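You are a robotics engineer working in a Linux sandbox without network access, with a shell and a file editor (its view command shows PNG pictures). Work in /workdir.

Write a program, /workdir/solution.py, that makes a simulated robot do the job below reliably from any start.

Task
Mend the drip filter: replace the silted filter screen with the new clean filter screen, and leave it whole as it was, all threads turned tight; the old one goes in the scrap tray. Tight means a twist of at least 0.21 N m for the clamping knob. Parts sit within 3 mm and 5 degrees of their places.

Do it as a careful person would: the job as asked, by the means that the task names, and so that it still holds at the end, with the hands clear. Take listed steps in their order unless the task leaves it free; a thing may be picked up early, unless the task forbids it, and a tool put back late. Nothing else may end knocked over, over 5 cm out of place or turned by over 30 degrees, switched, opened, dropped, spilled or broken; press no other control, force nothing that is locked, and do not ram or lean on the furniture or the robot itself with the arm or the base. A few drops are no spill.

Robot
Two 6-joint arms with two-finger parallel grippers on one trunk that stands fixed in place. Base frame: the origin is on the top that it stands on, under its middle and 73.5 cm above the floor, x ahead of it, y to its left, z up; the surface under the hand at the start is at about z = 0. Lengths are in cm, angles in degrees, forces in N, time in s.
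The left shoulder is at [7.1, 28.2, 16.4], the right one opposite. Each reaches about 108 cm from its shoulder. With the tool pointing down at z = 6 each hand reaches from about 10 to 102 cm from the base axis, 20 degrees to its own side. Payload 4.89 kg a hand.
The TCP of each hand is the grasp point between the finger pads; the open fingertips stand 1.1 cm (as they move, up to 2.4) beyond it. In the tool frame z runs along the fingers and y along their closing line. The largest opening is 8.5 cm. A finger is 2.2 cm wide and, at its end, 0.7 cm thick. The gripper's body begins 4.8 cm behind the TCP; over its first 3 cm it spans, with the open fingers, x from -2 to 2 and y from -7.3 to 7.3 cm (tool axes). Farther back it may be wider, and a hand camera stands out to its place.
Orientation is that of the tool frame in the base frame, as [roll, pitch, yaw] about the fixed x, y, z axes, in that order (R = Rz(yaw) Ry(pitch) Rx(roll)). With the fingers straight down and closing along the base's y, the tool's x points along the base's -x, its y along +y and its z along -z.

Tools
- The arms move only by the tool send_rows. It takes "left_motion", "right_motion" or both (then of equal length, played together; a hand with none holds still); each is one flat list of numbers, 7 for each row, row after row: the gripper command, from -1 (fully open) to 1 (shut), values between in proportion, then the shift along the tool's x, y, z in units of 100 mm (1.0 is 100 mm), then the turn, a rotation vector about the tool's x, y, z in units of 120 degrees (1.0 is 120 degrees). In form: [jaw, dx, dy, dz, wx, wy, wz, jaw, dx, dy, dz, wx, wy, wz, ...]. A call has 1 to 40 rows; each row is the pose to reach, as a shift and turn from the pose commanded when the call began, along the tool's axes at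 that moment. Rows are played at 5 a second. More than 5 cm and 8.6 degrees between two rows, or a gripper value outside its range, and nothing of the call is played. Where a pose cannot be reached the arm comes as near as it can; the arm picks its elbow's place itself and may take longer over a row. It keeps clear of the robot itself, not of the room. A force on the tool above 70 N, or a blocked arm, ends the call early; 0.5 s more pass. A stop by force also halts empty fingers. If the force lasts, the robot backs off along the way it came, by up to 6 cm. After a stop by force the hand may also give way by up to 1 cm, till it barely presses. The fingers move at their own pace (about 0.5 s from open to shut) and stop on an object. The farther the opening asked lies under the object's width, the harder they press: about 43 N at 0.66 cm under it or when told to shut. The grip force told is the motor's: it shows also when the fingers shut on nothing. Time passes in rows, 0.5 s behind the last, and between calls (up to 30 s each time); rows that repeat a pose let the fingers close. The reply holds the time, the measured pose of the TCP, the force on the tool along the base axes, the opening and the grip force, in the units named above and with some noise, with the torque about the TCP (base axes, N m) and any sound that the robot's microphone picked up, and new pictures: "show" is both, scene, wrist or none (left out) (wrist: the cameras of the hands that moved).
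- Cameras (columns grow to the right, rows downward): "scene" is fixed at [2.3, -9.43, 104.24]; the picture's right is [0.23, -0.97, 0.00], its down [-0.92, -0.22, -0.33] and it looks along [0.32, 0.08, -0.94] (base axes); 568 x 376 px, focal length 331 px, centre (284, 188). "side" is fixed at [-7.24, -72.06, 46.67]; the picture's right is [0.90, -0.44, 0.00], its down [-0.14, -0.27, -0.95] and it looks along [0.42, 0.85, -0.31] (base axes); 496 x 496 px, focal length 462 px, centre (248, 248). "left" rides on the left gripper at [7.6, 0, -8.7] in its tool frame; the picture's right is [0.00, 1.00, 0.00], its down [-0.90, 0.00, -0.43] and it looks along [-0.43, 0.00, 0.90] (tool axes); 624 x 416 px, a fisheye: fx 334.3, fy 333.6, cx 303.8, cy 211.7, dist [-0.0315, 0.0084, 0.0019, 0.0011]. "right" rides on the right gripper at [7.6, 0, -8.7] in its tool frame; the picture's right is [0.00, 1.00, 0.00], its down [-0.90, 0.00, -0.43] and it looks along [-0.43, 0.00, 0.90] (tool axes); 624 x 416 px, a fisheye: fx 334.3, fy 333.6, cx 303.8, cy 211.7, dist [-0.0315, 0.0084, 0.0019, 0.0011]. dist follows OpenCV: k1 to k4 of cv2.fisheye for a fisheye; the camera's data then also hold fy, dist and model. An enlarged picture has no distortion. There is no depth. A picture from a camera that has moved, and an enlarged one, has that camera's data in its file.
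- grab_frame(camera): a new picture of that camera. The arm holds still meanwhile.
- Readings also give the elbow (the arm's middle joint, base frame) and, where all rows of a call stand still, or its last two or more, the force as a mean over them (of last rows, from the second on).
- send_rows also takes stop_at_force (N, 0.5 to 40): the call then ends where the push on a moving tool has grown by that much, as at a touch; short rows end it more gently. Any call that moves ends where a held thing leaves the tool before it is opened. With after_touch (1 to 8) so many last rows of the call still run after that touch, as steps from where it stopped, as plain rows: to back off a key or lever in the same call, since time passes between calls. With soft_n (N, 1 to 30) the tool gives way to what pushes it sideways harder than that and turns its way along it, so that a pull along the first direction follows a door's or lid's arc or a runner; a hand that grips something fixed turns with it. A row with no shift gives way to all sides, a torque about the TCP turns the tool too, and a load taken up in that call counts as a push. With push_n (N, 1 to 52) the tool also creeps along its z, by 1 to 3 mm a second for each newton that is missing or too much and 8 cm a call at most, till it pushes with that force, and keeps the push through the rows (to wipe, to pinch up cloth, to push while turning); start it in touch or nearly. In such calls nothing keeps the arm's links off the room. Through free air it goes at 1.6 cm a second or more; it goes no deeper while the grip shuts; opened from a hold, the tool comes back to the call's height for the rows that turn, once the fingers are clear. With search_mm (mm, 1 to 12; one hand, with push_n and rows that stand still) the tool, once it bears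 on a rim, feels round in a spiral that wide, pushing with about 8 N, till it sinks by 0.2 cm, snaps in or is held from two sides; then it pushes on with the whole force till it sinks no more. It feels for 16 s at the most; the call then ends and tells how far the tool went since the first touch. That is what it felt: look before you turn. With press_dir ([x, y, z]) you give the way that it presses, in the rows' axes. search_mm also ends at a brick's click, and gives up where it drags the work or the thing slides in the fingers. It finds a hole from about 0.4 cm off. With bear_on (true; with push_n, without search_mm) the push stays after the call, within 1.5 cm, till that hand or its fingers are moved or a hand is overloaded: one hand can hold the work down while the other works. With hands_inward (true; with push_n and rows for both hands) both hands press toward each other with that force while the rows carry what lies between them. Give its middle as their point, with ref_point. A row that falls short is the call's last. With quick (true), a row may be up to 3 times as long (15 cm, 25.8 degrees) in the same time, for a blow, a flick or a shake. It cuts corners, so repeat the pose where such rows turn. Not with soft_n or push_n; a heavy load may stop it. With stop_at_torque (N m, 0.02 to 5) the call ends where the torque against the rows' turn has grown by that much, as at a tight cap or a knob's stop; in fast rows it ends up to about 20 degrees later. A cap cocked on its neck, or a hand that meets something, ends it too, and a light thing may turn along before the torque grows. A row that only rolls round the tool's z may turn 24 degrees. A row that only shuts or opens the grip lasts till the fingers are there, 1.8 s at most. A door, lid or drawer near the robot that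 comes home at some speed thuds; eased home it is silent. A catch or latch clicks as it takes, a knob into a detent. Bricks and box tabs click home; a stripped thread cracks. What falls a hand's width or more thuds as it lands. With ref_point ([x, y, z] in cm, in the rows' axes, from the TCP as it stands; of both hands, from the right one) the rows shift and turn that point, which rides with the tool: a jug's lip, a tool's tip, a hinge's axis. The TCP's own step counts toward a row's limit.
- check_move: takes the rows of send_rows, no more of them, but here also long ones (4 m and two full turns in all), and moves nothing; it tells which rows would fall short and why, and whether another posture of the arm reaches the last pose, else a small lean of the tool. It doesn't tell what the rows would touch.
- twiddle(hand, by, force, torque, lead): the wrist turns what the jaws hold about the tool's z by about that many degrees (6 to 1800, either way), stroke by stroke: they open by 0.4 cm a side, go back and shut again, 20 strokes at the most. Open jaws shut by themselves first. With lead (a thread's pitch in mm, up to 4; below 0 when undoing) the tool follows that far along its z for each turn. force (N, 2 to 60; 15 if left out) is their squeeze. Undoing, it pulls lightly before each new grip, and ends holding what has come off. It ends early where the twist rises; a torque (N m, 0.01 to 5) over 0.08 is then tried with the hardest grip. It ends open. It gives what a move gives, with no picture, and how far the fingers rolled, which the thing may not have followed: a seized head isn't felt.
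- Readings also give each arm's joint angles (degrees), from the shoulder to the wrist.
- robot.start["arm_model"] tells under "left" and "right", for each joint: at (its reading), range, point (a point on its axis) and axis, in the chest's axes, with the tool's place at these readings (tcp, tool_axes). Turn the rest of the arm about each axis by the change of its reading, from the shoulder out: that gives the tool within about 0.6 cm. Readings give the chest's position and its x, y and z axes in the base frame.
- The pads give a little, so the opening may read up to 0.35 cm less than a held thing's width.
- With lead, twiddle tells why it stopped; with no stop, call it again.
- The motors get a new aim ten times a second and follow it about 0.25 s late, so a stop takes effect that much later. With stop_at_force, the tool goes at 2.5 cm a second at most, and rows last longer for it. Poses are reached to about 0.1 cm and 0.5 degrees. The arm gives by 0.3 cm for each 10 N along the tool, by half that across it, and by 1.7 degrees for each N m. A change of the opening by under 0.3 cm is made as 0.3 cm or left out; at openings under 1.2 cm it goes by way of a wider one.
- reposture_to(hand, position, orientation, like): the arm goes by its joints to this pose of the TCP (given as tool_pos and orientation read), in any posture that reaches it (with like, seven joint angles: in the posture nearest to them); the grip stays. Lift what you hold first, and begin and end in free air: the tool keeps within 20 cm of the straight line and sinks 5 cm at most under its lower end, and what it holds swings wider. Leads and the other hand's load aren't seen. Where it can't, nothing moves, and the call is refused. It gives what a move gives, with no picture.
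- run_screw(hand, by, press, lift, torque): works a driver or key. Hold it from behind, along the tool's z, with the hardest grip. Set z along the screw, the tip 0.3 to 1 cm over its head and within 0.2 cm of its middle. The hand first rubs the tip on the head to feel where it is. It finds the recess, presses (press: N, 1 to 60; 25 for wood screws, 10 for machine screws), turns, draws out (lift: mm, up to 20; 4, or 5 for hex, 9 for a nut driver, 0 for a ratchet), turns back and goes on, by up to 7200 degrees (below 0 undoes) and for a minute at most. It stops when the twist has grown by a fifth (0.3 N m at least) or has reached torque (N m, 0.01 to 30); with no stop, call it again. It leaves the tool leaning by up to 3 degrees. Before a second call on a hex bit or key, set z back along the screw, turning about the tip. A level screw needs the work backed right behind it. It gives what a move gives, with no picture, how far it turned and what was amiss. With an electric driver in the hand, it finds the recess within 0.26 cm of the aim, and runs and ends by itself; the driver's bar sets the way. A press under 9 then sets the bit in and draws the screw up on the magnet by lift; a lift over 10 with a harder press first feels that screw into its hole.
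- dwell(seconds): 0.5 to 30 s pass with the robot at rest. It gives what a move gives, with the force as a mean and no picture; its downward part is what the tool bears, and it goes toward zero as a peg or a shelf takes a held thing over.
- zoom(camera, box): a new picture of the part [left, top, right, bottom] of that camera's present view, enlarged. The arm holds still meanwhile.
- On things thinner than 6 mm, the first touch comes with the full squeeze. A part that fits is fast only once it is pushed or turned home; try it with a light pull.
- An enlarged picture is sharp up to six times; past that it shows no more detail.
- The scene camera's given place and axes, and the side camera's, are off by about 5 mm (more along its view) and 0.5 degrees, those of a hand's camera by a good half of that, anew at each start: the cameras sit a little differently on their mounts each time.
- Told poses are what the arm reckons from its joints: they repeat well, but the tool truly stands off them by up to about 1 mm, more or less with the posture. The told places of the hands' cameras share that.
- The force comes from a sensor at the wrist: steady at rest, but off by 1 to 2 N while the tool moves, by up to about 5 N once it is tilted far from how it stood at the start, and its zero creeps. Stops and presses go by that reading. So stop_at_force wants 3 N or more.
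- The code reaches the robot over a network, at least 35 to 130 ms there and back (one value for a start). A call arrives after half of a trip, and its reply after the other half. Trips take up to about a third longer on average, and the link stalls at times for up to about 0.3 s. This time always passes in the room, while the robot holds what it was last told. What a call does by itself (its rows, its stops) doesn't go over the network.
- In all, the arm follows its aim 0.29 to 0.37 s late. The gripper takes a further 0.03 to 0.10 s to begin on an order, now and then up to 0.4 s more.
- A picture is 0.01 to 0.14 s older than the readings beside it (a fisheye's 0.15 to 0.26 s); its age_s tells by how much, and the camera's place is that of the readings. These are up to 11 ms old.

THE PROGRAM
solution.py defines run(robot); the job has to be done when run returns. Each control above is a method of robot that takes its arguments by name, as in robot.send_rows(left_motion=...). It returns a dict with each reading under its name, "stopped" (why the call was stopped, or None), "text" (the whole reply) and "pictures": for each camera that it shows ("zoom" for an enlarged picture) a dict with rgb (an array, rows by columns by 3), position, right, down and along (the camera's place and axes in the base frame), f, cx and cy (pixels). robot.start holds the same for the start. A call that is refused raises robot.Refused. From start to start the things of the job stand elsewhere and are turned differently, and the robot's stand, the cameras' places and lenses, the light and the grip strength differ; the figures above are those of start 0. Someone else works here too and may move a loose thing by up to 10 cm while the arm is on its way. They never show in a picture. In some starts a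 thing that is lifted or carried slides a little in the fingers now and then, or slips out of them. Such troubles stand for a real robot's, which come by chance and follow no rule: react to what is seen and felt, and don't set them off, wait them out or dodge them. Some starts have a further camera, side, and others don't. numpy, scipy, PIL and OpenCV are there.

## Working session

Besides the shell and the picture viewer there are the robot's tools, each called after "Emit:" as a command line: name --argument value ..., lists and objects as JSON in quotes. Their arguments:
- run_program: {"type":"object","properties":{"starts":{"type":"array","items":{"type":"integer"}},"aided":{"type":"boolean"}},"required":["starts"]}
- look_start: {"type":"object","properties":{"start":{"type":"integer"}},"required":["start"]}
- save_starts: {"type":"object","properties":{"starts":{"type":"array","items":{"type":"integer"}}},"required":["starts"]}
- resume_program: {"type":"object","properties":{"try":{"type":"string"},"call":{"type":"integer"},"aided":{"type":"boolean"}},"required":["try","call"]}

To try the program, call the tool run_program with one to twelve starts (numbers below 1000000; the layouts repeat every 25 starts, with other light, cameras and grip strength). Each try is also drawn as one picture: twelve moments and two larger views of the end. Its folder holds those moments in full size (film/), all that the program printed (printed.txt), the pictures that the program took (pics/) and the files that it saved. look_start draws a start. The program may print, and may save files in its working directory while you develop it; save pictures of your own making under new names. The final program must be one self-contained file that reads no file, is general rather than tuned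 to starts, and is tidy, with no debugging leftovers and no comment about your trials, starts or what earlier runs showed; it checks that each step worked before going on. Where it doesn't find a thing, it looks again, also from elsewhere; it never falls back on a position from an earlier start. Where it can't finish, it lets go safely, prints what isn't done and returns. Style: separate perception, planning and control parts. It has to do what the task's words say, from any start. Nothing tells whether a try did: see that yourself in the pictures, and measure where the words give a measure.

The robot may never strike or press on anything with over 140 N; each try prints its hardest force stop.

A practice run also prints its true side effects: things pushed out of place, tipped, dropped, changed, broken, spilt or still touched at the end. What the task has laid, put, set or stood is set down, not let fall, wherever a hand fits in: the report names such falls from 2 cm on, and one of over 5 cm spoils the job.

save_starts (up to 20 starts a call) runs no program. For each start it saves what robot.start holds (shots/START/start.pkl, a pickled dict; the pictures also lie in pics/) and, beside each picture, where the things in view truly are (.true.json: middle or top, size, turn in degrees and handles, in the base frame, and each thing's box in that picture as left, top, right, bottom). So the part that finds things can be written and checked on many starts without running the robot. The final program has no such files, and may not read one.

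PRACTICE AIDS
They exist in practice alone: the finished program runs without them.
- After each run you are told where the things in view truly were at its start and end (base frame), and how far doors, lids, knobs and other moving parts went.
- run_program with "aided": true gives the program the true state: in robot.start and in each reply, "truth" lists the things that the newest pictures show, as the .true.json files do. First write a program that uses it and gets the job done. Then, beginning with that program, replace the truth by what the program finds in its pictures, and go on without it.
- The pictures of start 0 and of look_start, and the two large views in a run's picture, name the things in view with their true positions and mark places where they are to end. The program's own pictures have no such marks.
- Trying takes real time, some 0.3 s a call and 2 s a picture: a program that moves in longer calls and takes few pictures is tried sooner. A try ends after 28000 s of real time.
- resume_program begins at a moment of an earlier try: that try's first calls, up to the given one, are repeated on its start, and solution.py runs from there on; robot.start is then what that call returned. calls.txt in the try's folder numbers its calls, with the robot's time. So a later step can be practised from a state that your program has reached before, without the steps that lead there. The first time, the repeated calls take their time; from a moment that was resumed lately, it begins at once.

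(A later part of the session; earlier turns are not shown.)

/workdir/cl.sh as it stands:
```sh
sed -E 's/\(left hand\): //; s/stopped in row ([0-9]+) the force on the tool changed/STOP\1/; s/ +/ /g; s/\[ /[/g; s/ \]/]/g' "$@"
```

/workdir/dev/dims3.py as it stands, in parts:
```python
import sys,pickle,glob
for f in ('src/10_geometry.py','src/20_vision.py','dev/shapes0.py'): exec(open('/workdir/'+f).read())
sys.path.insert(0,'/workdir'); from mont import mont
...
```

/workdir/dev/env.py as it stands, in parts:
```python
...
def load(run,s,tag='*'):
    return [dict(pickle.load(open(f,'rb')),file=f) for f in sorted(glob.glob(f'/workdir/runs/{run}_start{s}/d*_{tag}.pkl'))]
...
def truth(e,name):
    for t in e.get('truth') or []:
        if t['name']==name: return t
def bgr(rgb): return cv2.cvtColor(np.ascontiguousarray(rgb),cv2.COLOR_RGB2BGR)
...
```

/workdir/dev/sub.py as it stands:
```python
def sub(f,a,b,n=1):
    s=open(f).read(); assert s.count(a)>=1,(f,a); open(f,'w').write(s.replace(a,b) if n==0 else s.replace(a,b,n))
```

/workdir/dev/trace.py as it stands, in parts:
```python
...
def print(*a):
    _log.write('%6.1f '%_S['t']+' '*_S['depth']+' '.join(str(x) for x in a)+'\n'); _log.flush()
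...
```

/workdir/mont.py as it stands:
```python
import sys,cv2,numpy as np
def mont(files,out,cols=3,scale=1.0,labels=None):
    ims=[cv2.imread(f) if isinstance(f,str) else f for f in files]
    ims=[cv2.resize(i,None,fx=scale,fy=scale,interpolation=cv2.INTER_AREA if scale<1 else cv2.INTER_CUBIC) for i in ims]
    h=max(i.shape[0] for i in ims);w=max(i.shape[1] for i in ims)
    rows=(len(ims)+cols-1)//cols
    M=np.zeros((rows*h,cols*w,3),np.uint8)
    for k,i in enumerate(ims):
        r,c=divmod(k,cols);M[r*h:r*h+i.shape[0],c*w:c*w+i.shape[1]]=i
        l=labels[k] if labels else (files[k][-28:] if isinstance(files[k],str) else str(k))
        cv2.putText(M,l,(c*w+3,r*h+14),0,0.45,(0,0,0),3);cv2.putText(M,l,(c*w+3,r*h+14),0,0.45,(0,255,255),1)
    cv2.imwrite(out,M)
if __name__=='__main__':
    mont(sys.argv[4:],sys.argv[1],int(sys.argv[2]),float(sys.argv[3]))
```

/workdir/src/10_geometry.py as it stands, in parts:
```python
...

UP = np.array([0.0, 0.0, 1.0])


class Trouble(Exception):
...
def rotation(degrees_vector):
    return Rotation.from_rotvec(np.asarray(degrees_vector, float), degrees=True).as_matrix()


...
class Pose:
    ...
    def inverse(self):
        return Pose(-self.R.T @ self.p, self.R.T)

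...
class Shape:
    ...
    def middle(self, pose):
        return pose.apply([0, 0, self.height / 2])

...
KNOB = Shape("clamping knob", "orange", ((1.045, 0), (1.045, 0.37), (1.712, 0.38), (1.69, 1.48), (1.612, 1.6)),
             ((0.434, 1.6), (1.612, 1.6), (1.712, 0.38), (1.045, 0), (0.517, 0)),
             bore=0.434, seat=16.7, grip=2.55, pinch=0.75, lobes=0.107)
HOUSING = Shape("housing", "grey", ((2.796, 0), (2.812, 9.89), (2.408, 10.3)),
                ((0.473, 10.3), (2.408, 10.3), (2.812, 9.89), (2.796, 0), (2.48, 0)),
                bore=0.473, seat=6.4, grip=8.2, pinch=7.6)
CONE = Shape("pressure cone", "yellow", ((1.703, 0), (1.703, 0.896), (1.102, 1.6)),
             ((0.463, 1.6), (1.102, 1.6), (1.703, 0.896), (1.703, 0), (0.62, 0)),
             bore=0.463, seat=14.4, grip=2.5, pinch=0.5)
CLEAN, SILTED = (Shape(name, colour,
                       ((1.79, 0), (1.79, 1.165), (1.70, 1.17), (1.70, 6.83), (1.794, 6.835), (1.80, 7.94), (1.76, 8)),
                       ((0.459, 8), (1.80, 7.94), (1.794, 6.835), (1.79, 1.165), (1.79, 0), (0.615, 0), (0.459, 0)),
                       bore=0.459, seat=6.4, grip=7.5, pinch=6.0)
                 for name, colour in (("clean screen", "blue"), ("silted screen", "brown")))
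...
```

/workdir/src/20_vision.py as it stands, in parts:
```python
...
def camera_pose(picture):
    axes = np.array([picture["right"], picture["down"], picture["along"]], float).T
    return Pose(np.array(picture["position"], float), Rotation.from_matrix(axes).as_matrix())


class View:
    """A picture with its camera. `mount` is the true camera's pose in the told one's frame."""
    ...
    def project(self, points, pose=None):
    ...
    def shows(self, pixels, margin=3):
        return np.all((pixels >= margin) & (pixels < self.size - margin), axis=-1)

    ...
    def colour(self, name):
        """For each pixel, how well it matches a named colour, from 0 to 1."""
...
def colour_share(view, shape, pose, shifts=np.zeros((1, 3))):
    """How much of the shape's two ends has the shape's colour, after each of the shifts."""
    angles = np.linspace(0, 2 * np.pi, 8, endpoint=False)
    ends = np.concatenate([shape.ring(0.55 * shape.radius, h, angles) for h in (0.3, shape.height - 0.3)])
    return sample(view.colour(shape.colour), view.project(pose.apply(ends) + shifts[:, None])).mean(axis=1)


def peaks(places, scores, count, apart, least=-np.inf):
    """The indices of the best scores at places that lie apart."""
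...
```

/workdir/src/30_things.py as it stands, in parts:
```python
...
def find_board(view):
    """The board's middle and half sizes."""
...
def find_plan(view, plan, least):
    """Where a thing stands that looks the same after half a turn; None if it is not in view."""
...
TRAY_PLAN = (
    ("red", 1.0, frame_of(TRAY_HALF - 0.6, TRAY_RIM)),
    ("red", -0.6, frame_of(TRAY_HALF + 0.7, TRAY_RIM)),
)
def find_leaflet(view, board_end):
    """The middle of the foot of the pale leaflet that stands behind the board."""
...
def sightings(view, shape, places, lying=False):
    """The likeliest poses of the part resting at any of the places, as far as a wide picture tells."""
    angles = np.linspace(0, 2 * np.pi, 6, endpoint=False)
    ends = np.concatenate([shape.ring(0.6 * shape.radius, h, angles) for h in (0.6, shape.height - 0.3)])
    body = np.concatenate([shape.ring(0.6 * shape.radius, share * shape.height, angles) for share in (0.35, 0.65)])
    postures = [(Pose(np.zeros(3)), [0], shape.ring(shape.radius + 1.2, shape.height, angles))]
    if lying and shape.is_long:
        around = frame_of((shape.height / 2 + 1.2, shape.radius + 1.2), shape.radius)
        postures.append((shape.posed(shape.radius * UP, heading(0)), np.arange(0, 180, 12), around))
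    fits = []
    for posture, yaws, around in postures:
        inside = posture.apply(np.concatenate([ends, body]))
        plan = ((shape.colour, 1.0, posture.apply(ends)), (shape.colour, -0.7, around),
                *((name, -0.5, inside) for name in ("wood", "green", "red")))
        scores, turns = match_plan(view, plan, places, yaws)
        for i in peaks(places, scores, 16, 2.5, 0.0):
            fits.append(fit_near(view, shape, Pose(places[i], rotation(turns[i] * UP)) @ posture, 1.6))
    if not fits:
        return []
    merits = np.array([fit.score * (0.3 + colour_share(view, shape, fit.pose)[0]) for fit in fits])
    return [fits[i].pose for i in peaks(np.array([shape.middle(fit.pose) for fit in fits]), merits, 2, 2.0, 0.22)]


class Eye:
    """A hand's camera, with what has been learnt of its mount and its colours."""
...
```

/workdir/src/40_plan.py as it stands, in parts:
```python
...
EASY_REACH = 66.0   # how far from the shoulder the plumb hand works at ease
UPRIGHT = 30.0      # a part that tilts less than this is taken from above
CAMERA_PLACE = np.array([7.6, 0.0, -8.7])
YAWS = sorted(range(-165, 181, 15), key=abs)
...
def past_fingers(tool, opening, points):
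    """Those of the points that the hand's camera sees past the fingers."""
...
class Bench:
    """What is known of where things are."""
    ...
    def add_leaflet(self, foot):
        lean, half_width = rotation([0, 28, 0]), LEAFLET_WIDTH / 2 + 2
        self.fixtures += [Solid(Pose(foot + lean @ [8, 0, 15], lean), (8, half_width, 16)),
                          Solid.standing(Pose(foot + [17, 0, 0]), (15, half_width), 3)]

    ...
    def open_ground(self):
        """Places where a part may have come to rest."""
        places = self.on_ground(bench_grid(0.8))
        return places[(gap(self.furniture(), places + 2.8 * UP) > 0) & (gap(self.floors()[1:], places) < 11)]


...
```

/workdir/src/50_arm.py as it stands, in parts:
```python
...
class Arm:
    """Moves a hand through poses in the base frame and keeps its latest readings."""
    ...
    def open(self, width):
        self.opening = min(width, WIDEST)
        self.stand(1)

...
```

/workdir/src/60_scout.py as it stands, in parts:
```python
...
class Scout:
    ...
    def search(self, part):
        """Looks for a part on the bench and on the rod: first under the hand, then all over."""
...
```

```bash
cd /workdir; for s in 15 21 1 5 12; do echo "=== $s"; grep -E "While|Not done|Error|mended|FORCED|fit_anyhow|Traceback" runs/021_start$s/log.txt | ./cl.sh | cut -c1-170 | awk '{k=$0; sub(/^ *[0-9.]+ /,"",k); if(k==p){c++}else{if(c)print "   (x" c+1 ")"; c=0; print}; p=k} END{if(c)print "   (x" c+1 ")"}'; done
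```

```text
=== 15
 320.4 FORCED DROP clean screen [40.14 9.79 23.96]
 320.4 While trying to fit the clean screen: forced.
 342.2 fit_anyhow #47 clean screen 0.70 ev 232 col 1.00 [45.28 12.79 2.5] tilt 90.1 hd 30 err [-0.02 -0.01 -0.1] true tilt 90
 395.3 fit_anyhow #56 clean screen 0.81 ev 276 col 0.75 [43.38 9.87 4.88] tilt 0.2 hd 29 err [-0.02 -0.03 -0.02] true tilt 0
 506.2 FORCED DROP housing [43.29 31.54 23.98]
 506.2 While trying to fit the housing: forced.
 528.6 fit_anyhow #80 housing 0.34 ev -60 col 0.62 [33.07 22.24 6.49] tilt 112.7 hd -179 err [-10.43 -4.86 2.79] true tilt 90
 540.6 fit_anyhow #83 housing 0.42 ev -18 col 0.85 [34.22 27.29 1.13] tilt 96.9 hd 82 err [-9.28 0.19 -2.57] true tilt 90
 540.6 While trying to fit the housing: there is no room for the hand.
   (x9)
 558.9 Not done: fit the housing; screw the clamping knob tight; see that the silted screen is still in the tray
=== 21
 196.2 FORCED DROP housing [26.14 11.45 23.97]
 196.2 While trying to take off the housing: forced.
 218.4 fit_anyhow #24 housing 0.35 ev -63 col 1.00 [57.48 8.25 0.93] tilt 92.7 hd 90 err [34.38 -4.75 -2.77] true tilt 90
 229.6 fit_anyhow #27 housing 0.22 ev -124 col 1.00 [60.13 0.44 0.05] tilt 131.0 hd -2 err [37.03 -12.56 -3.65] true tilt 90
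 250.8 fit_anyhow #31 housing 0.31 ev -89 col 1.00 [59.81 -0.06 1.38] tilt 102.8 hd -180 err [36.71 -13.06 -2.32] true tilt 90
 262.8 fit_anyhow #34 housing 0.74 ev 214 col 1.00 [23.17 12.94 3.61] tilt 89.7 hd -31 err [0.07 -0.06 -0.09] true tilt 90
 310.1 fit_anyhow #43 housing 0.84 ev 288 col 1.00 [33.9 -2.09 6.03] tilt 0.2 hd 117 err [0. 0.01 -0.07] true tilt 0
 372.1 FORCED DROP pressure cone [26.06 -9.18 21.98]
 372.1 While trying to take off the pressure cone: forced.
 392.8 fit_anyhow #58 pressure cone 0.84 ev 223 col 0.87 [25.13 -7.75 2.47] tilt 89.8 hd -30 err [0.03 -0.05 -0.03] true tilt 90
 435.3 While trying to take off the pressure cone: something is in the way of the pressure cone.
   (x9)
 603.0 While trying to take the hand clear: something is in the way of the pressure cone.
   (x10)
 785.9 Not done: take off the pressure cone; put the silted screen in the scrap tray; fit the clean screen; fit the pressure cone; fit the housing; screw the clamping kno
=== 1
 154.8 FORCED DROP clamping knob [32.63 -5.71 21.95]
 154.8 While trying to take off the clamping knob: forced.
 175.8 fit_anyhow #17 clamping knob 0.70 ev 145 col 0.99 [36.62 -21.31 2.37] tilt 90.0 hd 5 err [0.02 -0.01 -0.13] true tilt 90
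 272.3 fit_anyhow #33 clamping knob 0.70 ev 134 col 1.00 [21.15 20. 1.72] tilt 0.8 hd -152 err [0.05 -0. 0.02] true tilt 0
 471.5 FORCED DROP clean screen [24.32 -1.18 24.01]
 471.5 While trying to fit the clean screen: forced.
 490.7 fit_anyhow #71 clean screen 0.41 ev -24 col 0.00 [37.72 17.49 4.64] tilt 76.6 hd -3 err [11.12 12.09 2.04] true tilt 90
 501.8 fit_anyhow #74 clean screen 0.65 ev 198 col 1.00 [26.66 5.41 2.48] tilt 89.9 hd 41 err [0.06 0.01 -0.12] true tilt 90
 544.2 While trying to fit the clean screen: nothing bore the clean screen where it was to stand.
   (x9)
 764.7 While trying to take the hand clear: nothing bore the clean screen where it was to stand.
   (x10)
 988.4 Not done: fit the clean screen; fit the pressure cone; fit the housing; screw the clamping knob tight; see that the silted screen is still in the tray; take the ha
=== 5
 200.2 FORCED DROP housing [28.21 -4.99 24.01]
 200.2 While trying to take off the housing: forced.
 220.3 fit_anyhow #24 housing 0.70 ev 186 col 1.00 [24.35 -6.74 3.7] tilt 89.9 hd 31 err [-0.05 -0.04 -0.] true tilt 90
 269.0 fit_anyhow #33 housing 0.88 ev 320 col 1.00 [24.63 -4.6 6.06] tilt 0.1 hd -167 err [-0.07 -0. -0.04] true tilt 0
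 377.2 FORCED DROP silted screen [36.91 -5.99 23.94]
 377.2 While trying to put the silted screen in the scrap tray: forced.
 398.9 fit_anyhow #55 silted screen 0.62 ev 147 col 1.00 [34.61 -11.14 2.52] tilt 89.5 hd 78 err [0.01 -0.04 -0.08] true tilt 90
 431.6 While trying to put the silted screen in the scrap tray: the hand cannot get to [32.9 46.3 10.9] that way.
 448.3 While trying to put the silted screen in the scrap tray: the hand cannot get to [33.4 44.6 28.1] that way.
 474.1 While trying to put the silted screen in the scrap tray: nothing bore the silted screen where it was to stand.
   (x7)
 685.5 While trying to take the hand clear: nothing bore the silted screen where it was to stand.
   (x10)
 950.8 Not done: put the silted screen in the scrap tray; fit the clean screen; fit the pressure cone; fit the housing; screw the clamping knob tight; see that the silted
=== 12
 193.0 FORCED DROP housing [43.89 14.45 24.01]
 193.0 While trying to take off the housing: forced.
 216.4 fit_anyhow #24 housing 0.77 ev 246 col 1.00 [42.09 17.31 3.7] tilt 90.0 hd -61 err [-0.01 0.01 -0.] true tilt 90
 256.0 While trying to take off the housing: the hand cannot get to [35.2 35.4 8.6] that way.
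 292.5 fit_anyhow #37 housing 0.87 ev 312 col 0.98 [35.45 34.81 5.99] tilt 0.1 hd 75 err [0.05 0.01 -0.11] true tilt 0
 351.1 While trying to take off the pressure cone: the part slipped out of the fingers.
 372.6 fit_anyhow #54 pressure cone 0.92 ev 355 col 1.00 [44.07 -8.12 1.71] tilt 0.0 hd 159 err [0.07 -0.02 0.01] true tilt 0
 438.3 FORCED DROP silted screen [28.58 -4.69 23.99]
 438.3 While trying to put the silted screen in the scrap tray: forced.
 460.5 fit_anyhow #68 silted screen 0.59 ev 121 col 1.00 [24.65 2.06 2.51] tilt 90.0 hd -121 err [0.05 -0.04 -0.09] true tilt 90
 504.6 While trying to put the silted screen in the scrap tray: nothing bore the silted screen where it was to stand.
   (x9)
 738.7 While trying to take the hand clear: nothing bore the silted screen where it was to stand.
   (x10)
 900.0 Not done: put the silted screen in the scrap tray; fit the clean screen; fit the pressure cone; fit the housing; screw the clamping knob tight; see that the silted
```

```bash
cd /workdir; sec(){ awk -v a=$2 -v b=$3 '$1>=a && $1<=b' runs/021_start$1/log.txt | ./cl.sh | cut -c1-190; }; echo == 21; sec 21 392 460; echo == 1; sec 1 501 570; echo == 5; sec 5 398 500; echo == 12; sec 12 460 530; echo == 15; sec 15 506 545
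```

```text
== 21
 392.8 fit_anyhow #58 pressure cone 0.84 ev 223 col 0.87 [25.13 -7.75 2.47] tilt 89.8 hd -30 err [0.03 -0.05 -0.03] true tilt 90
 407.3 fit_near #59 pressure cone 0.92 [25.03 -7.71 2.44] tilt 90.1 err [-0.07 -0.01 -0.06] true tilt 90
 411.7 fit_near #60 pressure cone 0.91 [25.07 -7.7 2.47] tilt 90.0 err [-0.03 -0. -0.03] true tilt 90
 413.7 shut_on w 3.16 F [0.7 0.9 0.2]
 415.9 fit_held #61 pressure cone 0.84 moved [-0.01 0.03 -0.01] swing 0.3 tilt 90.5 err [-0.09 0.04 -0.] true tilt 90
 425.1 is_bare_board [35.71 41.96 0.9] True
 425.1 set_down
 425.1 fit_held #63 pressure cone 0.85 moved [-0. -0. 0.] swing 0.1 tilt 72.2 err [0.04 0.03 -0.02] true tilt 72
 430.8 fit_held #64 pressure cone 0.87 moved [-0. 0. 0.] swing 0.1 tilt 0.2 err [-0.06 0.06 -0.02] true tilt 0
 435.3 stop: row 10 the force [37.03, 41.94, 3.44] [0.1, 2.1, 3.8] [-0.04, -0.17, 0.28] 3.16
 435.3 fit_held #65 pressure cone 0.83 moved [-0. -0. 0.] swing 0.1 tilt 0.4 err [-0.05 -0.05 0.01] true tilt 0
 435.3 While trying to take off the pressure cone: something is in the way of the pressure cone.
 435.3 recover
 438.1 fit_held #66 pressure cone 0.86 moved [0. -0. -0.] swing 0.1 tilt 0.1 err [-0.15 0.06 0.01] true tilt 0
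 442.6 is_bare_board [35.71 41.96 0.9] True
 442.6 set_down
 442.6 fit_held #68 pressure cone 0.85 moved [-0. -0. 0.] swing 0.1 tilt 72.3 err [-0.03 0.02 -0.06] true tilt 72
 448.2 fit_held #69 pressure cone 0.86 moved [-0. 0. 0.] swing 0.1 tilt 0.1 err [-0.1 0.07 0.07] true tilt 0
 452.6 stop: row 10 the force [36.98, 41.97, 3.52] [1.9, 2.1, -0.5] [-0.11, 0.16, 0.23] 3.16
 452.6 fit_held #70 pressure cone 0.83 moved [0. -0. -0.] swing 0.0 tilt 0.1 err [-0.1 -0.03 0.09] true tilt 0
 452.6 While trying to take off the pressure cone: something is in the way of the pressure cone.
 452.6 recover
 455.4 fit_held #71 pressure cone 0.87 moved [-0. -0. 0.] swing 0.0 tilt 0.2 err [-0.1 0.05 0.02] true tilt 0
 459.9 is_bare_board [35.71 41.96 0.9] True
 459.9 set_down
 459.9 fit_held #73 pressure cone 0.85 moved [-0. -0. -0.] swing 0.1 tilt 72.1 err [-0.05 0.03 -0.05] true tilt 72
== 1
 501.8 fit_anyhow #74 clean screen 0.65 ev 198 col 1.00 [26.66 5.41 2.48] tilt 89.9 hd 41 err [0.06 0.01 -0.12] true tilt 90
 509.1 fit_near #75 clean screen 0.73 [26.66 5.42 2.52] tilt 89.8 err [0.06 0.02 -0.08] true tilt 90
 515.0 fit_near #76 clean screen 0.68 [26.63 5.39 2.62] tilt 91.1 err [0.03 -0.01 0.02] true tilt 90
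 518.1 shut_on w 3.32 F [-0.7 0.5 1.3]
 520.6 fit_held #77 clean screen 0.58 moved [0.19 -0.05 0.57] swing 9.5 tilt 100.5 err [-0.27 -0.31 -0.4] true tilt 90
 527.6 is_bare_board [24.53 -1.88 0.9] True
 527.6 set_down
 527.6 fit_held #79 clean screen 0.59 moved [-0.27 -0.26 1.94] swing 0.6 tilt 82.1 err [0.06 -0.37 -2.5] true tilt 72
 536.6 fit_held #80 clean screen 0.61 moved [0. 0.01 -0.03] swing 0.1 tilt 90.2 err [-0.25 -0.32 -2.46] true tilt 80
 544.2 While trying to fit the clean screen: nothing bore the clean screen where it was to stand.
 544.2 recover
 546.7 fit_held #81 clean screen 0.63 moved [0.76 -0.06 3.41] swing 5.9 tilt 94.2 err [-1.51 -0.34 -5.7] true tilt 80
 552.8 is_bare_board [24.53 -1.88 0.9] True
 552.8 set_down
 552.8 fit_held #83 clean screen 0.56 moved [-1.33 0.1 0.77] swing 4.8 tilt 82.3 err [0.61 -0.29 -6.54] true tilt 72
 560.0 fit_held #84 clean screen 0.58 moved [-0.16 0.12 1.19] swing 0.3 tilt 89.9 err [-0.22 -0.14 -7.78] true tilt 80
 567.4 While trying to fit the clean screen: nothing bore the clean screen where it was to stand.
 567.4 recover
 569.9 fit_held #85 clean screen 0.60 moved [-2.41 0.04 -0.24] swing 11.4 tilt 78.5 err [2.11 -0.12 -7.96] true tilt 80
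== 5
 398.9 fit_anyhow #55 silted screen 0.62 ev 147 col 1.00 [34.61 -11.14 2.52] tilt 89.5 hd 78 err [0.01 -0.04 -0.08] true tilt 90
 409.9 fit_near #56 silted screen 0.75 [34.58 -11.22 2.57] tilt 89.3 err [-0.02 -0.12 -0.03] true tilt 90
 414.5 fit_near #57 silted screen 0.71 [34.57 -11.2 2.6] tilt 89.9 err [-0.03 -0.1 -0.] true tilt 90
 416.1 shut_on w 3.32 F [0.2 0.7 1.7]
 418.7 fit_held #58 silted screen 0.59 moved [0.01 0.01 -0.01] swing 0.4 tilt 89.8 err [0. -0.08 0.03] true tilt 90
 425.9 is_bare_board [33.66 45.58 0.9] True
 425.9 set_down
 425.9 fit_held #60 silted screen 0.61 moved [-0. -0. -0.] swing 0.3 tilt 71.9 err [-0.04 -0.01 0.01] true tilt 108
 431.6 While trying to put the silted screen in the scrap tray: the hand cannot get to [32.9 46.3 10.9] that way.
 431.6 recover
 431.6 fit_held #61 silted screen 0.53 moved [0.02 0.01 -0.01] swing 1.1 tilt 1.1 err [0. -0.09 -0.01] true tilt 180
 442.9 is_bare_board [33.66 45.58 0.9] True
 442.9 set_down
 442.9 fit_held #63 silted screen 0.62 moved [0.02 -0.01 0.] swing 0.8 tilt 72.3 err [-0.04 -0.1 -0.05] true tilt 108
 448.3 While trying to put the silted screen in the scrap tray: the hand cannot get to [33.4 44.6 28.1] that way.
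 448.3 recover
 449.4 fit_held #64 silted screen 0.70 moved [-0. 0. 0.] swing 0.6 tilt 8.1 err [0.04 -0. -0.] true tilt 172
 455.8 is_bare_board [33.66 45.58 0.9] True
 455.8 set_down
 455.8 fit_held #66 silted screen 0.62 moved [0.01 -0. 0.02] swing 0.6 tilt 72.3 err [-0. -0.04 0.02] true tilt 108
 466.6 fit_held #67 silted screen 0.59 moved [0.01 -0. -0.02] swing 0.8 tilt 0.8 err [-0.04 -0.01 0.05] true tilt 180
 474.1 While trying to put the silted screen in the scrap tray: nothing bore the silted screen where it was to stand.
 474.1 recover
 476.4 fit_held #68 silted screen 0.63 moved [-0. -0. 0.] swing 0.0 tilt 0.0 err [0.04 -0.01 -0.] true tilt 179
 484.2 is_bare_board [33.66 45.58 0.9] True
 484.2 set_down
 484.2 fit_held #70 silted screen 0.60 moved [0.01 0.01 0.01] swing 0.7 tilt 72.3 err [-0.01 -0.05 0.02] true tilt 108
 495.1 fit_held #71 silted screen 0.59 moved [0.01 -0.01 -0.02] swing 0.8 tilt 0.9 err [0.01 -0.04 -0.01] true tilt 180
== 12
 460.5 fit_anyhow #68 silted screen 0.59 ev 121 col 1.00 [24.65 2.06 2.51] tilt 90.0 hd -121 err [0.05 -0.04 -0.09] true tilt 90
 470.5 fit_near #69 silted screen 0.71 [24.65 2.07 2.57] tilt 90.3 err [0.05 -0.03 -0.03] true tilt 90
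 475.1 fit_near #70 silted screen 0.72 [24.62 2.1 2.52] tilt 89.3 err [0.02 0. -0.08] true tilt 90
 476.8 shut_on w 3.33 F [-0.2 -0.1 0.]
 479.3 fit_held #71 silted screen 0.58 moved [0.02 0.04 -0.] swing 0.4 tilt 89.1 err [-0. 0.02 -0.02] true tilt 90
 489.2 is_bare_board [45.95 15.96 0.9] True
 489.2 set_down
 489.2 fit_held #73 silted screen 0.56 moved [-0.01 0. 0.04] swing 0.5 tilt 70.6 err [0.04 0.04 -0.07] true tilt 72
 497.3 fit_held #74 silted screen 0.56 moved [0.02 -0.02 -0.05] swing 2.1 tilt 2.1 err [0.02 -0. 0.05] true tilt 1
 504.6 While trying to put the silted screen in the scrap tray: nothing bore the silted screen where it was to stand.
 504.6 recover
 507.0 fit_held #75 silted screen 0.54 moved [0.01 -0.01 -0.01] swing 0.1 tilt 0.2 err [-0.01 0.05 0.03] true tilt 1
 514.1 is_bare_board [45.95 15.96 0.9] True
 514.1 set_down
 514.1 fit_held #77 silted screen 0.56 moved [0.01 0.02 0.04] swing 1.8 tilt 70.9 err [-0.01 0.05 -0.01] true tilt 72
 522.2 fit_held #78 silted screen 0.54 moved [0.01 -0.01 -0.02] swing 1.6 tilt 1.7 err [0.03 0.06 0.03] true tilt 1
== 15
 506.2 FORCED DROP housing [43.29 31.54 23.98]
 506.2 While trying to fit the housing: forced.
 506.2 recover
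 509.6 pick_up housing
 516.5 sightings #77 housing [34.4 27.4 4.2] [30.2 27.9 4.2] true [43.5, 27.1, 3.7]
 528.6 fit_anyhow #80 housing 0.34 ev -60 col 0.62 [33.07 22.24 6.49] tilt 112.7 hd -179 err [-10.43 -4.86 2.79] true tilt 90
 540.6 fit_anyhow #83 housing 0.42 ev -18 col 0.85 [34.22 27.29 1.13] tilt 96.9 hd 82 err [-9.28 0.19 -2.57] true tilt 90
 540.6 While trying to fit the housing: there is no room for the hand.
 540.6 recover
 540.6 pick_up housing
```

```bash
cd /workdir; cat dev/env.py dev/show.py; ls runs/021_start15/d07[5-9]* runs/021_start1/d07[5-9]*
```

```text
import sys,glob,pickle,os,time
sys.path.insert(0,'/workdir')
from mont import mont
for _f in sorted(glob.glob('/workdir/src/*.py')):
    exec(compile(open(_f).read(),_f,'exec'))
def load(run,s,tag='*'):
    return [dict(pickle.load(open(f,'rb')),file=f) for f in sorted(glob.glob(f'/workdir/runs/{run}_start{s}/d*_{tag}.pkl'))]
def starts(run): return sorted(int(d.split('start')[-1]) for d in glob.glob(f'/workdir/runs/{run}_start*'))
def truth(e,name):
    for t in e.get('truth') or []:
        if t['name']==name: return t
def bgr(rgb): return cv2.cvtColor(np.ascontiguousarray(rgb),cv2.COLOR_RGB2BGR)
def draw(view,items,im=None):
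    im=bgr(view.rgb) if im is None else im
    for sh,po in items:
        for u,v in seen_edges(view,sh,po)[1]: cv2.circle(im,(int(u*4),int(v*4)),4,(0,255,0),-1,cv2.LINE_AA,2)
    return im
np.set_printoptions(precision=2,suppress=True,linewidth=170)
import sys,glob,pickle,cv2
sys.path.insert(0,'/workdir')
from mont import mont
fs=sorted(glob.glob(sys.argv[2]))
ims=[cv2.cvtColor(pickle.load(open(f,'rb'))['pic']['rgb'],cv2.COLOR_RGB2BGR) for f in fs]
mont(ims,sys.argv[1],int(sys.argv[3]),float(sys.argv[4]),[f.split('/')[-1][:-4] for f in fs])
runs/021_start1/d075_zoom.pkl
runs/021_start1/d076_zoom.pkl
runs/021_start1/d077_zoom.pkl
runs/021_start1/d078_grab_frame.pkl
runs/021_start1/d079_zoom.pkl
runs/021_start15/d075_zoom.pkl
runs/021_start15/d076_zoom.pkl
runs/021_start15/d077_grab_frame.pkl
runs/021_start15/d078_zoom.pkl
runs/021_start15/d079_zoom.pkl
```

```bash
cd /workdir; python3 - <<'E'
exec(open('dev/env.py').read())
fs=['runs/021_start15/d077_grab_frame.pkl','runs/021_start1/d076_zoom.pkl','runs/021_start1/d077_zoom.pkl','runs/021_start1/d079_zoom.pkl']
mont([bgr(pickle.load(open(f,'rb'))['pic']['rgb']) for f in fs],'v/a.png',2,1.0,[f[5:] for f in fs])
E
```

```text
(no output)
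```

View /workdir/v/a.png

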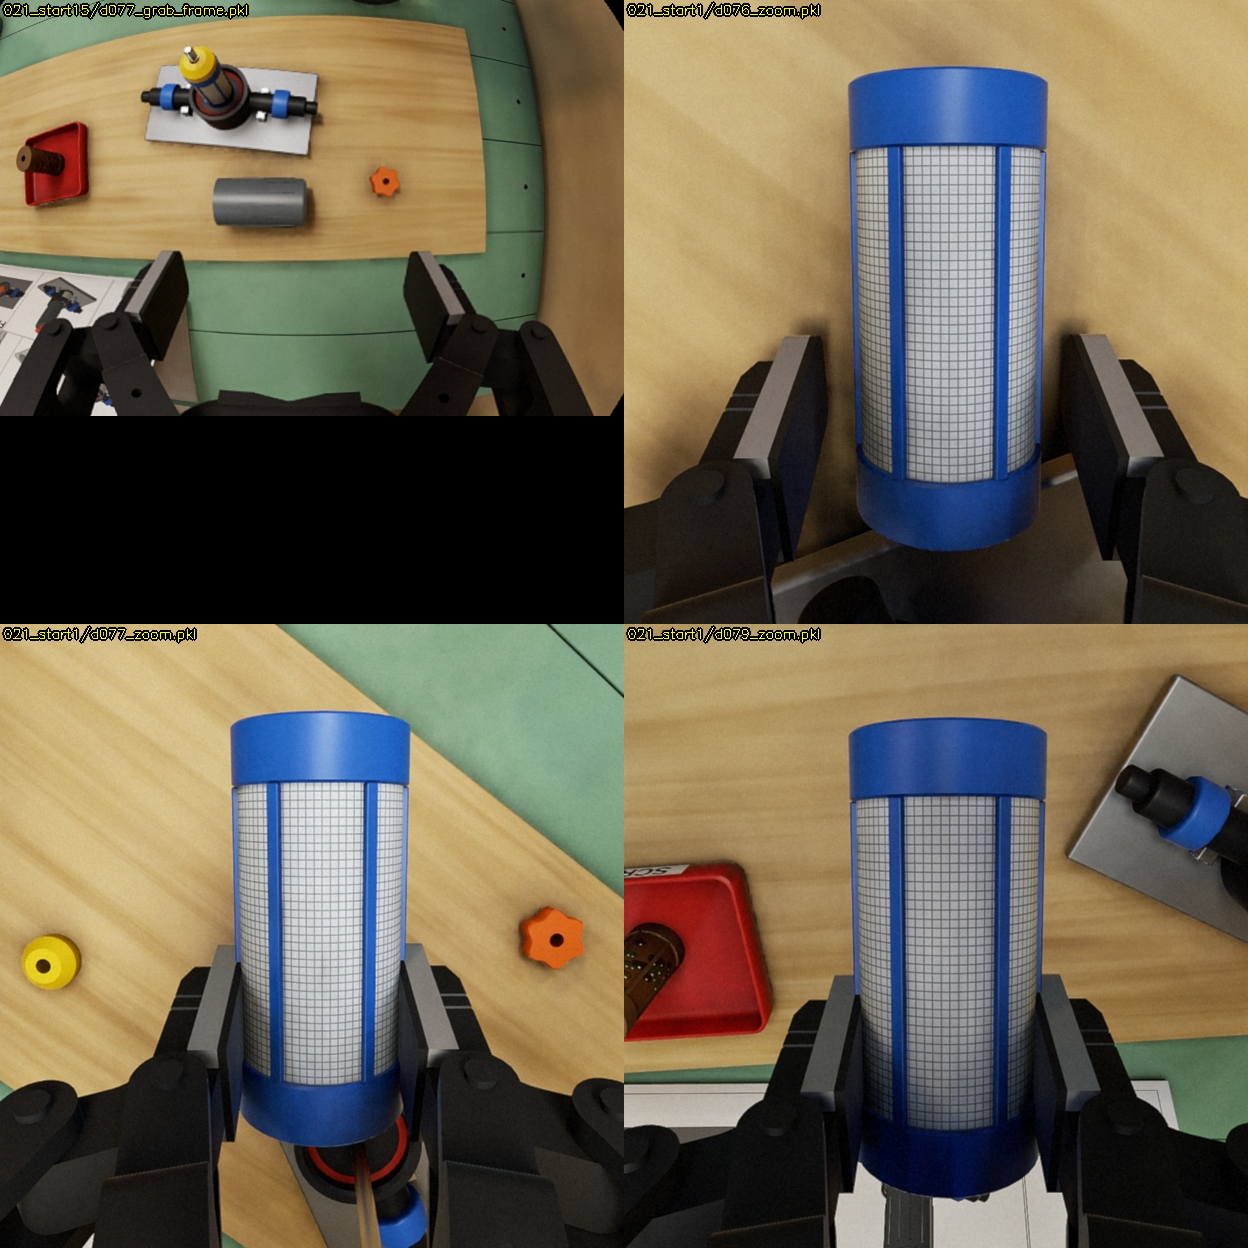

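```bash
cd /workdir; cat dev/t11.py; python3 - <<'E'
exec(open('dev/env.py').read())
e=pickle.load(open('runs/021_start15/d077_grab_frame.pkl','rb'))
st=pickle.load(open('/workdir/shots/15/start.pkl','rb'))
class R_: start=st
arm=Arm(R_,'left'); eye=Eye(R_,arm)
tool=Pose(*e['tool']); pic=e['pic']
place=tool.p-camera_pose(pic).R@eye.in_tool.inverse().p
view=View({**pic,'position':place},Pose(*e['mount']),e['gain'])
B=Bench(); B.board,B.board_half=Pose(np.array([34,14.1,0]),rotation(-89*UP)),np.array([43,17.]); B.head=Pose(*e['head']); B.tray=Pose(np.array([37.5,-6.2,0]),rotation(97*UP)); B.add_leaflet(np.array([54,-5,0.]))
pl=past_fingers(tool,8.5,B.open_ground())
print(len(pl), np.linalg.norm(pl-[43.5,27.1,.9],axis=1).min())
_fn=fit_near
def fit_near(v,sh,p,*a):
    f=_fn(v,sh,p,*a); print(sh.middle(p),round(p.tilt),'->',sh.middle(f.pose),'%.2f col %.2f'%(f.score,colour_share(v,sh,f.pose)[0])); return f
print([HOUSING.middle(p) for p in sightings(view,HOUSING,pl,True)])
cv2.imwrite('v/a.png',np.hstack([bgr(view.rgb),cv2.cvtColor((view.colour('grey')*255).astype(np.uint8),cv2.COLOR_GRAY2BGR)]))
E
```

```text
src=open('/workdir/dev/t8.py').read().split("def one")[0]; exec(src)
def one(c):
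    s,n,name=c; sh=PARTS[name]; e=L(s,n); t=truth(e,TN[name]); v=V(e)
    e1=L(s,1); v1=View(e1['pic'],None,e['gain'])
    B=Bench(); B.board,B.board_half=find_board(v1); B.head=Pose(*e['head']); B.tray=find_plan(v1,TRAY_PLAN,0.8)
    lf=find_leaflet(v1,B.board.p[0]+np.abs(B.board.R[0,:2])@B.board_half-1)
    if lf is not None: B.add_leaflet(lf)
    t0=time.time(); F=sightings(v,sh,past_fingers(Pose(*e['tool']),8.0,B.open_ground()),lying=True); t1=time.time()
    d=[np.linalg.norm(sh.middle(f)-t['centre']) for f in F]
    k=int(np.argmin(d)) if d else -1
    return '%s %s #%d %s tilt %d %s rank %d err %s %s %.1fs'%('BAD' if k!=0 or d[k]>2 else '   ',s,n,name,t['tilt'],t['centre'],k,sh.middle(F[k])-t['centre'] if F else None,[sh.middle(f).round() for f in F],t1-t0)
for r in Pool(2).map(one,cases):
    if r[:3]=='BAD' or 'tilt 0 ' not in r: print(r)
7745 0.3162277660167638
[43.2  24.8   6.05] 0 -> [43.28 25.5   6.05] 0.24 col 1.00
[43.2  28.8   6.05] 0 -> [44.02 30.49  6.05] 0.25 col 1.00
[32.8  17.6   6.55] 0 -> [31.18 16.98  6.55] 0.25 col 0.58
[34.4  21.6   6.55] 0 -> [33.46 23.49  6.55] 0.40 col 0.75
[35.2  24.8   6.55] 0 -> [33.45 23.53  6.55] 0.39 col 0.75
[35.2  29.6   6.55] 0 -> [35.78 30.57  6.55] 0.25 col 0.93
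[44.   31.2   6.05] 0 -> [43.26 30.33  6.05] 0.29 col 1.00
[33.6  15.2   6.55] 0 -> [31.19 16.99  6.55] 0.26 col 0.58
[55.2  -9.6   5.15] 0 -> [ 55.74 -10.43   5.15] 0.21 col 0.79
[35.2  19.2   6.55] 0 -> [33.74 18.1   6.55] 0.28 col 0.88
[ 55.2  -21.6    5.15] 0 -> [ 56.79 -19.57   5.15] 0.48 col 0.45
[ 55.2  -18.4    5.15] 0 -> [ 56.6  -18.92   5.15] 0.44 col 0.50
[29.6  28.8   6.55] 0 -> [28.27 27.33  6.55] 0.13 col 0.44
[42.4  22.4   6.05] 0 -> [41.81 20.95  6.05] 0.11 col 0.26
[53.6  -4.8   5.15] 0 -> [56.02 -4.63  5.15] 0.15 col 1.00
[36.   27.2   6.55] 0 -> [35.33 27.75  6.55] 0.35 col 0.88
[43.2  26.4   3.71] 90 -> [43.47 26.97  3.71] 0.41 col 1.00
[34.4  21.6   4.21] 90 -> [33.43 20.02  4.21] 0.28 col 0.88
[34.4  27.2   4.21] 90 -> [34.42 27.38  4.21] 0.62 col 0.83
[35.2  24.8   4.21] 90 -> [34.43 27.37  4.21] 0.62 col 0.83
[40.   30.4   3.71] 90 -> [40.99 28.91  3.71] 0.31 col 0.98
[29.6  28.    4.21] 90 -> [30.22 27.94  4.21] 0.49 col 0.95
[40.   24.8   3.71] 90 -> [41.12 24.04  3.71] 0.30 col 0.93
[33.6  17.6   4.21] 90 -> [31.55 20.09  4.21] 0.25 col 0.79
[40.8  28.    3.71] 90 -> [38.77 29.61  3.71] 0.33 col 1.00
[55.2  -9.6   2.81] 90 -> [56.26 -7.07  2.81] 0.20 col 1.00
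[55.2  -5.6   2.81] 90 -> [56.51 -3.62  2.81] 0.25 col 0.94
[55.2  -1.6   2.81] 90 -> [56.24  0.04  2.81] 0.28 col 1.00
[ 55.2  -14.4    2.81] 90 -> [ 56.96 -14.49   2.81] 0.20 col 0.88
[55.2   1.6   2.81] 90 -> [56.4   1.18  2.81] 0.21 col 1.00
[37.6  28.    3.71] 90 -> [37.69 27.43  3.71] 0.25 col 1.00
[28.   25.6   4.21] 90 -> [30.21 27.94  4.21] 0.49 col 0.95
[array([34.43, 27.37,  4.21]), array([30.21, 27.94,  4.21])]
```

```bash
cd /workdir; cat dev/t8.py; nproc; grep -h "fit_anyhow" runs/0{17,18,21}_start*/log.txt | ./cl.sh | python3 -c "
import sys,re,numpy as np
R=[]
for l in sys.stdin:
    m=re.search(r'#\d+ ([a-z ]+) ([\d.]+) ev (-?\d+) col ([\d.]+) .*err \[(.*)\]',l)
    if not m: print('?',l.strip()); continue
    e=np.linalg.norm([float(x) for x in m[5].split()]); R.append((float(m[2]),int(m[3]),float(m[4]),m[1],round(e,1)))
print('true',sorted(r for r in R if r[4]<0.6)[:10]); print('false',sorted((r for r in R if r[4]>=0.6),reverse=True)[:14]); print(len(R))"
```

```text
exec(open('/workdir/dev/env.py').read())
import re
from multiprocessing import Pool
PARTS={p.name:p for p in (KNOB,HOUSING,CONE,CLEAN,SILTED)}
TN={'clamping knob':'clamping knob','housing':'filter housing','pressure cone':'pressure cone','clean screen':'clean filter screen','silted screen':'silted filter screen'}
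def L(s,n):
    g=glob.glob(f'/workdir/runs/014_start{s}/d{n:03d}_*'); return pickle.load(open(g[0],'rb')) if g else None
def V(e):
    pic=e['pic']; tool=Pose(*e['tool'])
    return View(pic,Pose(*e['mount']),e['gain'])
cases=[]
for s in starts('014'):
    for l in open(f'/workdir/runs/014_start{s}/log.txt'):
        m=re.search(r'DROP (.*) mode.*#(\d+) ',l)
        if m: cases.append((s,int(m.group(2)),m.group(1)))
def one(c):
    s,n,name=c; sh=PARTS[name]
    es=[L(s,n+k) for k in (1,2,3)]
    if None in es or 'zoom' not in glob.glob(f'/workdir/runs/014_start{s}/d{n+3:03d}_*')[0]: return
    t=truth(es[0],TN[name])
    if not t: return
    rng=np.random.default_rng(n+s)
    mid=np.array(t['centre'])+rng.uniform(-1,1,3)*[.7,.7,2 if sh.is_long else 0.8]
    vs=[V(e) for e in es]; t0=time.time()
    f=fit_anyhow(vs,sh,mid,1.8)
    g=refine(vs,sh,sh.flipped(f.pose),(1,1,1,20,20,15*bool(sh.lobes)))
    err=sh.middle(f.pose)-t['centre']
    bad=np.abs(err).max()>0.3 or abs(f.pose.tilt-t['tilt'])>4
    im=np.hstack([cv2.resize(draw(v,[(sh,f.pose)]),(320,320),interpolation=cv2.INTER_AREA) for v in vs[1:]])
    return '%s %s #%d %s sc %.2f ev %.0f flip %.0f tilt %.0f/%d hd %.0f err %s %.1fs'%('BAD' if bad else '   ',s,n,name,f.score,f.evidence,g.evidence,f.pose.tilt,t['tilt'],heading_of(f.pose.axis),err,time.time()-t0),im,bad or 20<t['tilt']<160
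if __name__=='__main__':
    R=[r for r in Pool(2).map(one,cases) if r]
    for r in R: print(r[0])
    S=[r for r in R if r[2]]
    mont([r[1] for r in S],'/workdir/v/a.png',3,1.0,[r[0][:24] for r in S])
2
true [(0.57, 71, 1.0, 'housing', np.float64(0.1)), (0.57, 93, 1.0, 'housing', np.float64(0.1)), (0.58, 80, 1.0, 'housing', np.float64(0.1)), (0.59, 121, 1.0, 'silted screen', np.float64(0.1)), (0.62, 147, 1.0, 'silted screen', np.float64(0.1)), (0.62, 166, 1.0, 'clean screen', np.float64(0.1)), (0.63, 109, 1.0, 'housing', np.float64(0.1)), (0.63, 143, 1.0, 'clean screen', np.float64(0.1)), (0.65, 166, 1.0, 'clean screen', np.float64(0.1)), (0.65, 198, 1.0, 'clean screen', np.float64(0.1))]
false [(0.46, 3, 0.0, 'pressure cone', np.float64(12.2)), (0.45, 0, 0.06, 'clean screen', np.float64(30.7)), (0.45, -2, 0.06, 'clean screen', np.float64(30.7)), (0.44, -7, 0.0, 'pressure cone', np.float64(12.8)), (0.43, -19, 0.0, 'clean screen', np.float64(24.5)), (0.43, -19, 0.0, 'clean screen', np.float64(24.4)), (0.43, -20, 0.0, 'clean screen', np.float64(24.6)), (0.43, -20, 0.0, 'clean screen', np.float64(24.5)), (0.43, -20, 0.0, 'clean screen', np.float64(24.4)), (0.43, -20, 0.0, 'clean screen', np.float64(24.4)), (0.43, -21, 0.0, 'clean screen', np.float64(24.4)), (0.43, -22, 0.0, 'clean screen', np.float64(24.6)), (0.43, -23, 0.0, 'clean screen', np.float64(24.6)), (0.42, -18, 0.85, 'housing', np.float64(9.6))]
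142
```

```bash
cd /workdir; cat > dev/t20.py <<'E'
exec(open('/workdir/dev/env.py').read())
import re
from multiprocessing import Pool
PARTS={p.name:p for p in (KNOB,HOUSING,CONE,CLEAN,SILTED)}
TN={'clamping knob':'clamping knob','housing':'filter housing','pressure cone':'pressure cone','clean screen':'clean filter screen','silted screen':'silted filter screen'}
def L(d,n):
    g=glob.glob(f'{d}/d{n:03d}_*'); return pickle.load(open(g[0],'rb')) if g else None
def V(e): return View(e['pic'],Pose(*e['mount']) if e['mount'] else None,e['gain'])
def bench_of(d,e):
    v1=View(L(d,1)['pic'],None,e['gain'])
    B=Bench(); B.board,B.board_half=find_board(v1); B.head=Pose(*e['head']); B.tray=find_plan(v1,TRAY_PLAN,0.8)
    lf=find_leaflet(v1,B.board.p[0]+np.abs(B.board.R[0,:2])@B.board_half-1)
    if lf is not None: B.add_leaflet(lf)
    return B
def cases(runs):
    out=[]
    for run in runs:
      for d in sorted(glob.glob(f'/workdir/runs/{run}_start*')):
        k=0
        for l in open(d+'/log.txt'):
            m=re.search(r'sightings #(\d+) ([a-z ]+?) +(\[|true).*',l)
            if m and int(m[1])>3 and 'None' not in l and k<6: out.append((d,int(m[1]),m[2])); k+=1
    return out
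def one(c):
    d,n,name=c; sh=PARTS[name]; e=L(d,n); t=truth(e,TN[name]); v=V(e); B=bench_of(d,e)
    if B.tray is None or t['centre'][2]>8: return
    pl=past_fingers(Pose(*e['tool']),8.5,B.open_ground())
    if np.linalg.norm(pl[:,:2]-t['centre'][:2],axis=1).min()>1 or not v.shows(v.project(np.array(t['centre'])),15): return
    t0=time.time(); F=sightings(v,sh,pl,lying=True); t1=time.time()
    dd=[np.linalg.norm(sh.middle(f)-t['centre']) for f in F]
    k=int(np.argmin(dd)) if dd else -1
    return '%s %s #%d %s tilt %d %s rank %d err %s %s %.1fs'%('BAD' if k<0 or dd[k]>2 else 'two' if k else '   ',d[-11:],n,name,t['tilt'],t['centre'],k,sh.middle(F[k])-t['centre'] if F else None,[sh.middle(f).round().tolist() for f in F],t1-t0)
if __name__=='__main__':
    R=[r for r in Pool(2).map(one,cases(['017','018','021'])) if r]
    for r in R:
        if r[:3]!='   ': print(r)
    print(len(R),'mean time',np.mean([float(r.split()[-1][:-1]) for r in R]))
E
time python3 dev/t20.py
```

```text
BAD /017_start8 #88 clamping knob tilt 90 [52.5, 9.4, 1.6] rank 0 err [-14.51 -39.82   0.1 ] [[38.0, -30.0, 2.0]] 0.7s
two /017_start8 #93 clamping knob tilt 90 [52.5, 9.4, 1.6] rank 1 err [ 0.47 -0.03 -0.8 ] [[39.0, -27.0, 2.0], [53.0, 9.0, 1.0]] 0.8s
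two 018_start15 #101 housing tilt 90 [43.6, 26.9, 3.7] rank 1 err [-0.04 -0.54  0.01] [[34.0, 27.0, 4.0], [44.0, 26.0, 4.0]] 3.0s
BAD 018_start18 #14 clamping knob tilt 90 [26.0, 1.3, 2.5] rank -1 err None [] 0.2s
two 018_start19 #21 housing tilt 90 [24.4, -8.9, 3.7] rank 1 err [-0.5  -0.25  0.01] [[56.0, -18.0, 3.0], [24.0, -9.0, 4.0]] 2.8s
BAD 018_start19 #54 pressure cone tilt 180 [30.4, -7.7, 1.7] rank -1 err None [] 0.1s
BAD 018_start19 #55 pressure cone tilt 180 [30.4, -7.7, 1.7] rank -1 err None [] 0.1s
BAD 018_start19 #56 pressure cone tilt 180 [30.4, -7.7, 1.7] rank -1 err None [] 0.1s
BAD 021_start15 #77 housing tilt 90 [43.5, 27.1, 3.7] rank 0 err [-9.06  0.3   0.51] [[34.0, 27.0, 4.0], [30.0, 28.0, 4.0]] 3.2s
two 021_start21 #21 housing tilt 90 [23.1, 13.0, 3.7] rank 1 err [-0.18 -0.04  0.01] [[57.0, 6.0, 3.0], [23.0, 13.0, 4.0]] 3.0s
two 021_start21 #28 housing tilt 90 [23.1, 13.0, 3.7] rank 1 err [-0.18 -0.09  0.01] [[57.0, -2.0, 3.0], [23.0, 13.0, 4.0]] 3.2s
two /021_start9 #21 housing tilt 90 [30.7, 21.7, 3.7] rank 1 err [-0.28 -0.36  0.01] [[38.0, 8.0, 4.0], [30.0, 21.0, 4.0]] 3.3s
60 mean time 1.815
real	1m17.079s
user	2m20.193s
sys	0m1.386s
```

```bash
cd /workdir; python3 - <<'E'
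exec(open('dev/sub.py').read())
sub('src/30_things.py',"""    fits = []
    for posture, yaws, around in postures:""","""    found = []
    for posture, yaws, around in postures:""")
sub('src/30_things.py',"""            fits.append(fit_near(view, shape, Pose(places[i], rotation(turns[i] * UP)) @ posture, 1.6))
    if not fits:
        return []
    merits = np.array([fit.score * (0.3 + colour_share(view, shape, fit.pose)[0]) for fit in fits])
    return [fits[i].pose for i in peaks(np.array([shape.middle(fit.pose) for fit in fits]), merits, 2, 2.0, 0.22)]
""","""            pose = Pose(places[i], rotation(turns[i] * UP)) @ posture
            fit = fit_near(view, shape, pose, 1.6, tilt=6.0 * (pose.tilt > UPRIGHT))
            found.append((fit.pose, fit.score * (0.3 + colour_share(view, shape, fit.pose)[0]), scores[i]))
    if not found:
        return []
    poses, likeness, contrast = zip(*found)
    merits = np.where(np.greater(likeness, 0.22), np.add(likeness, 0.5 * np.array(contrast)), 0)
    return [poses[i] for i in peaks(np.array([shape.middle(pose) for pose in poses]), merits, 2, 2.0, 0.0)]
""")
sub('src/40_plan.py',"UPRIGHT = 30.0      # a part that tilts less than this is taken from above\n","")
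sub('src/10_geometry.py',"UP = np.array([0.0, 0.0, 1.0])\n","UP = np.array([0.0, 0.0, 1.0])\nUPRIGHT = 30.0  # a part that tilts less than this counts as standing\n")
E
time python3 dev/t20.py
```

```text
BAD /017_start8 #88 clamping knob tilt 90 [52.5, 9.4, 1.6] rank 0 err [-14.51 -39.82   0.1 ] [[38.0, -30.0, 2.0]] 0.8s
two /017_start8 #93 clamping knob tilt 90 [52.5, 9.4, 1.6] rank 1 err [ 0.56 -0.16 -0.8 ] [[39.0, -27.0, 2.0], [53.0, 9.0, 1.0]] 0.9s
BAD 018_start18 #14 clamping knob tilt 90 [26.0, 1.3, 2.5] rank -1 err None [] 0.2s
BAD 018_start19 #54 pressure cone tilt 180 [30.4, -7.7, 1.7] rank -1 err None [] 0.1s
BAD 018_start19 #55 pressure cone tilt 180 [30.4, -7.7, 1.7] rank -1 err None [] 0.1s
BAD 018_start19 #56 pressure cone tilt 180 [30.4, -7.7, 1.7] rank -1 err None [] 0.1s
60 mean time 1.8333333333333333
real	1m17.285s
user	2m21.966s
sys	0m1.290s
```

```bash
cd /workdir; python3 - <<'E'
exec(open('dev/env.py').read())
fs=['runs/018_start18/d014_grab_frame.pkl','runs/018_start19/d054_grab_frame.pkl','runs/017_start8/d088_grab_frame.pkl','runs/021_start9/d021_grab_frame.pkl']
mont([bgr(pickle.load(open(f,'rb'))['pic']['rgb']) for f in fs],'v/a.png',2,1.0,[f[5:] for f in fs])
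E
```

```text
(no output)
```

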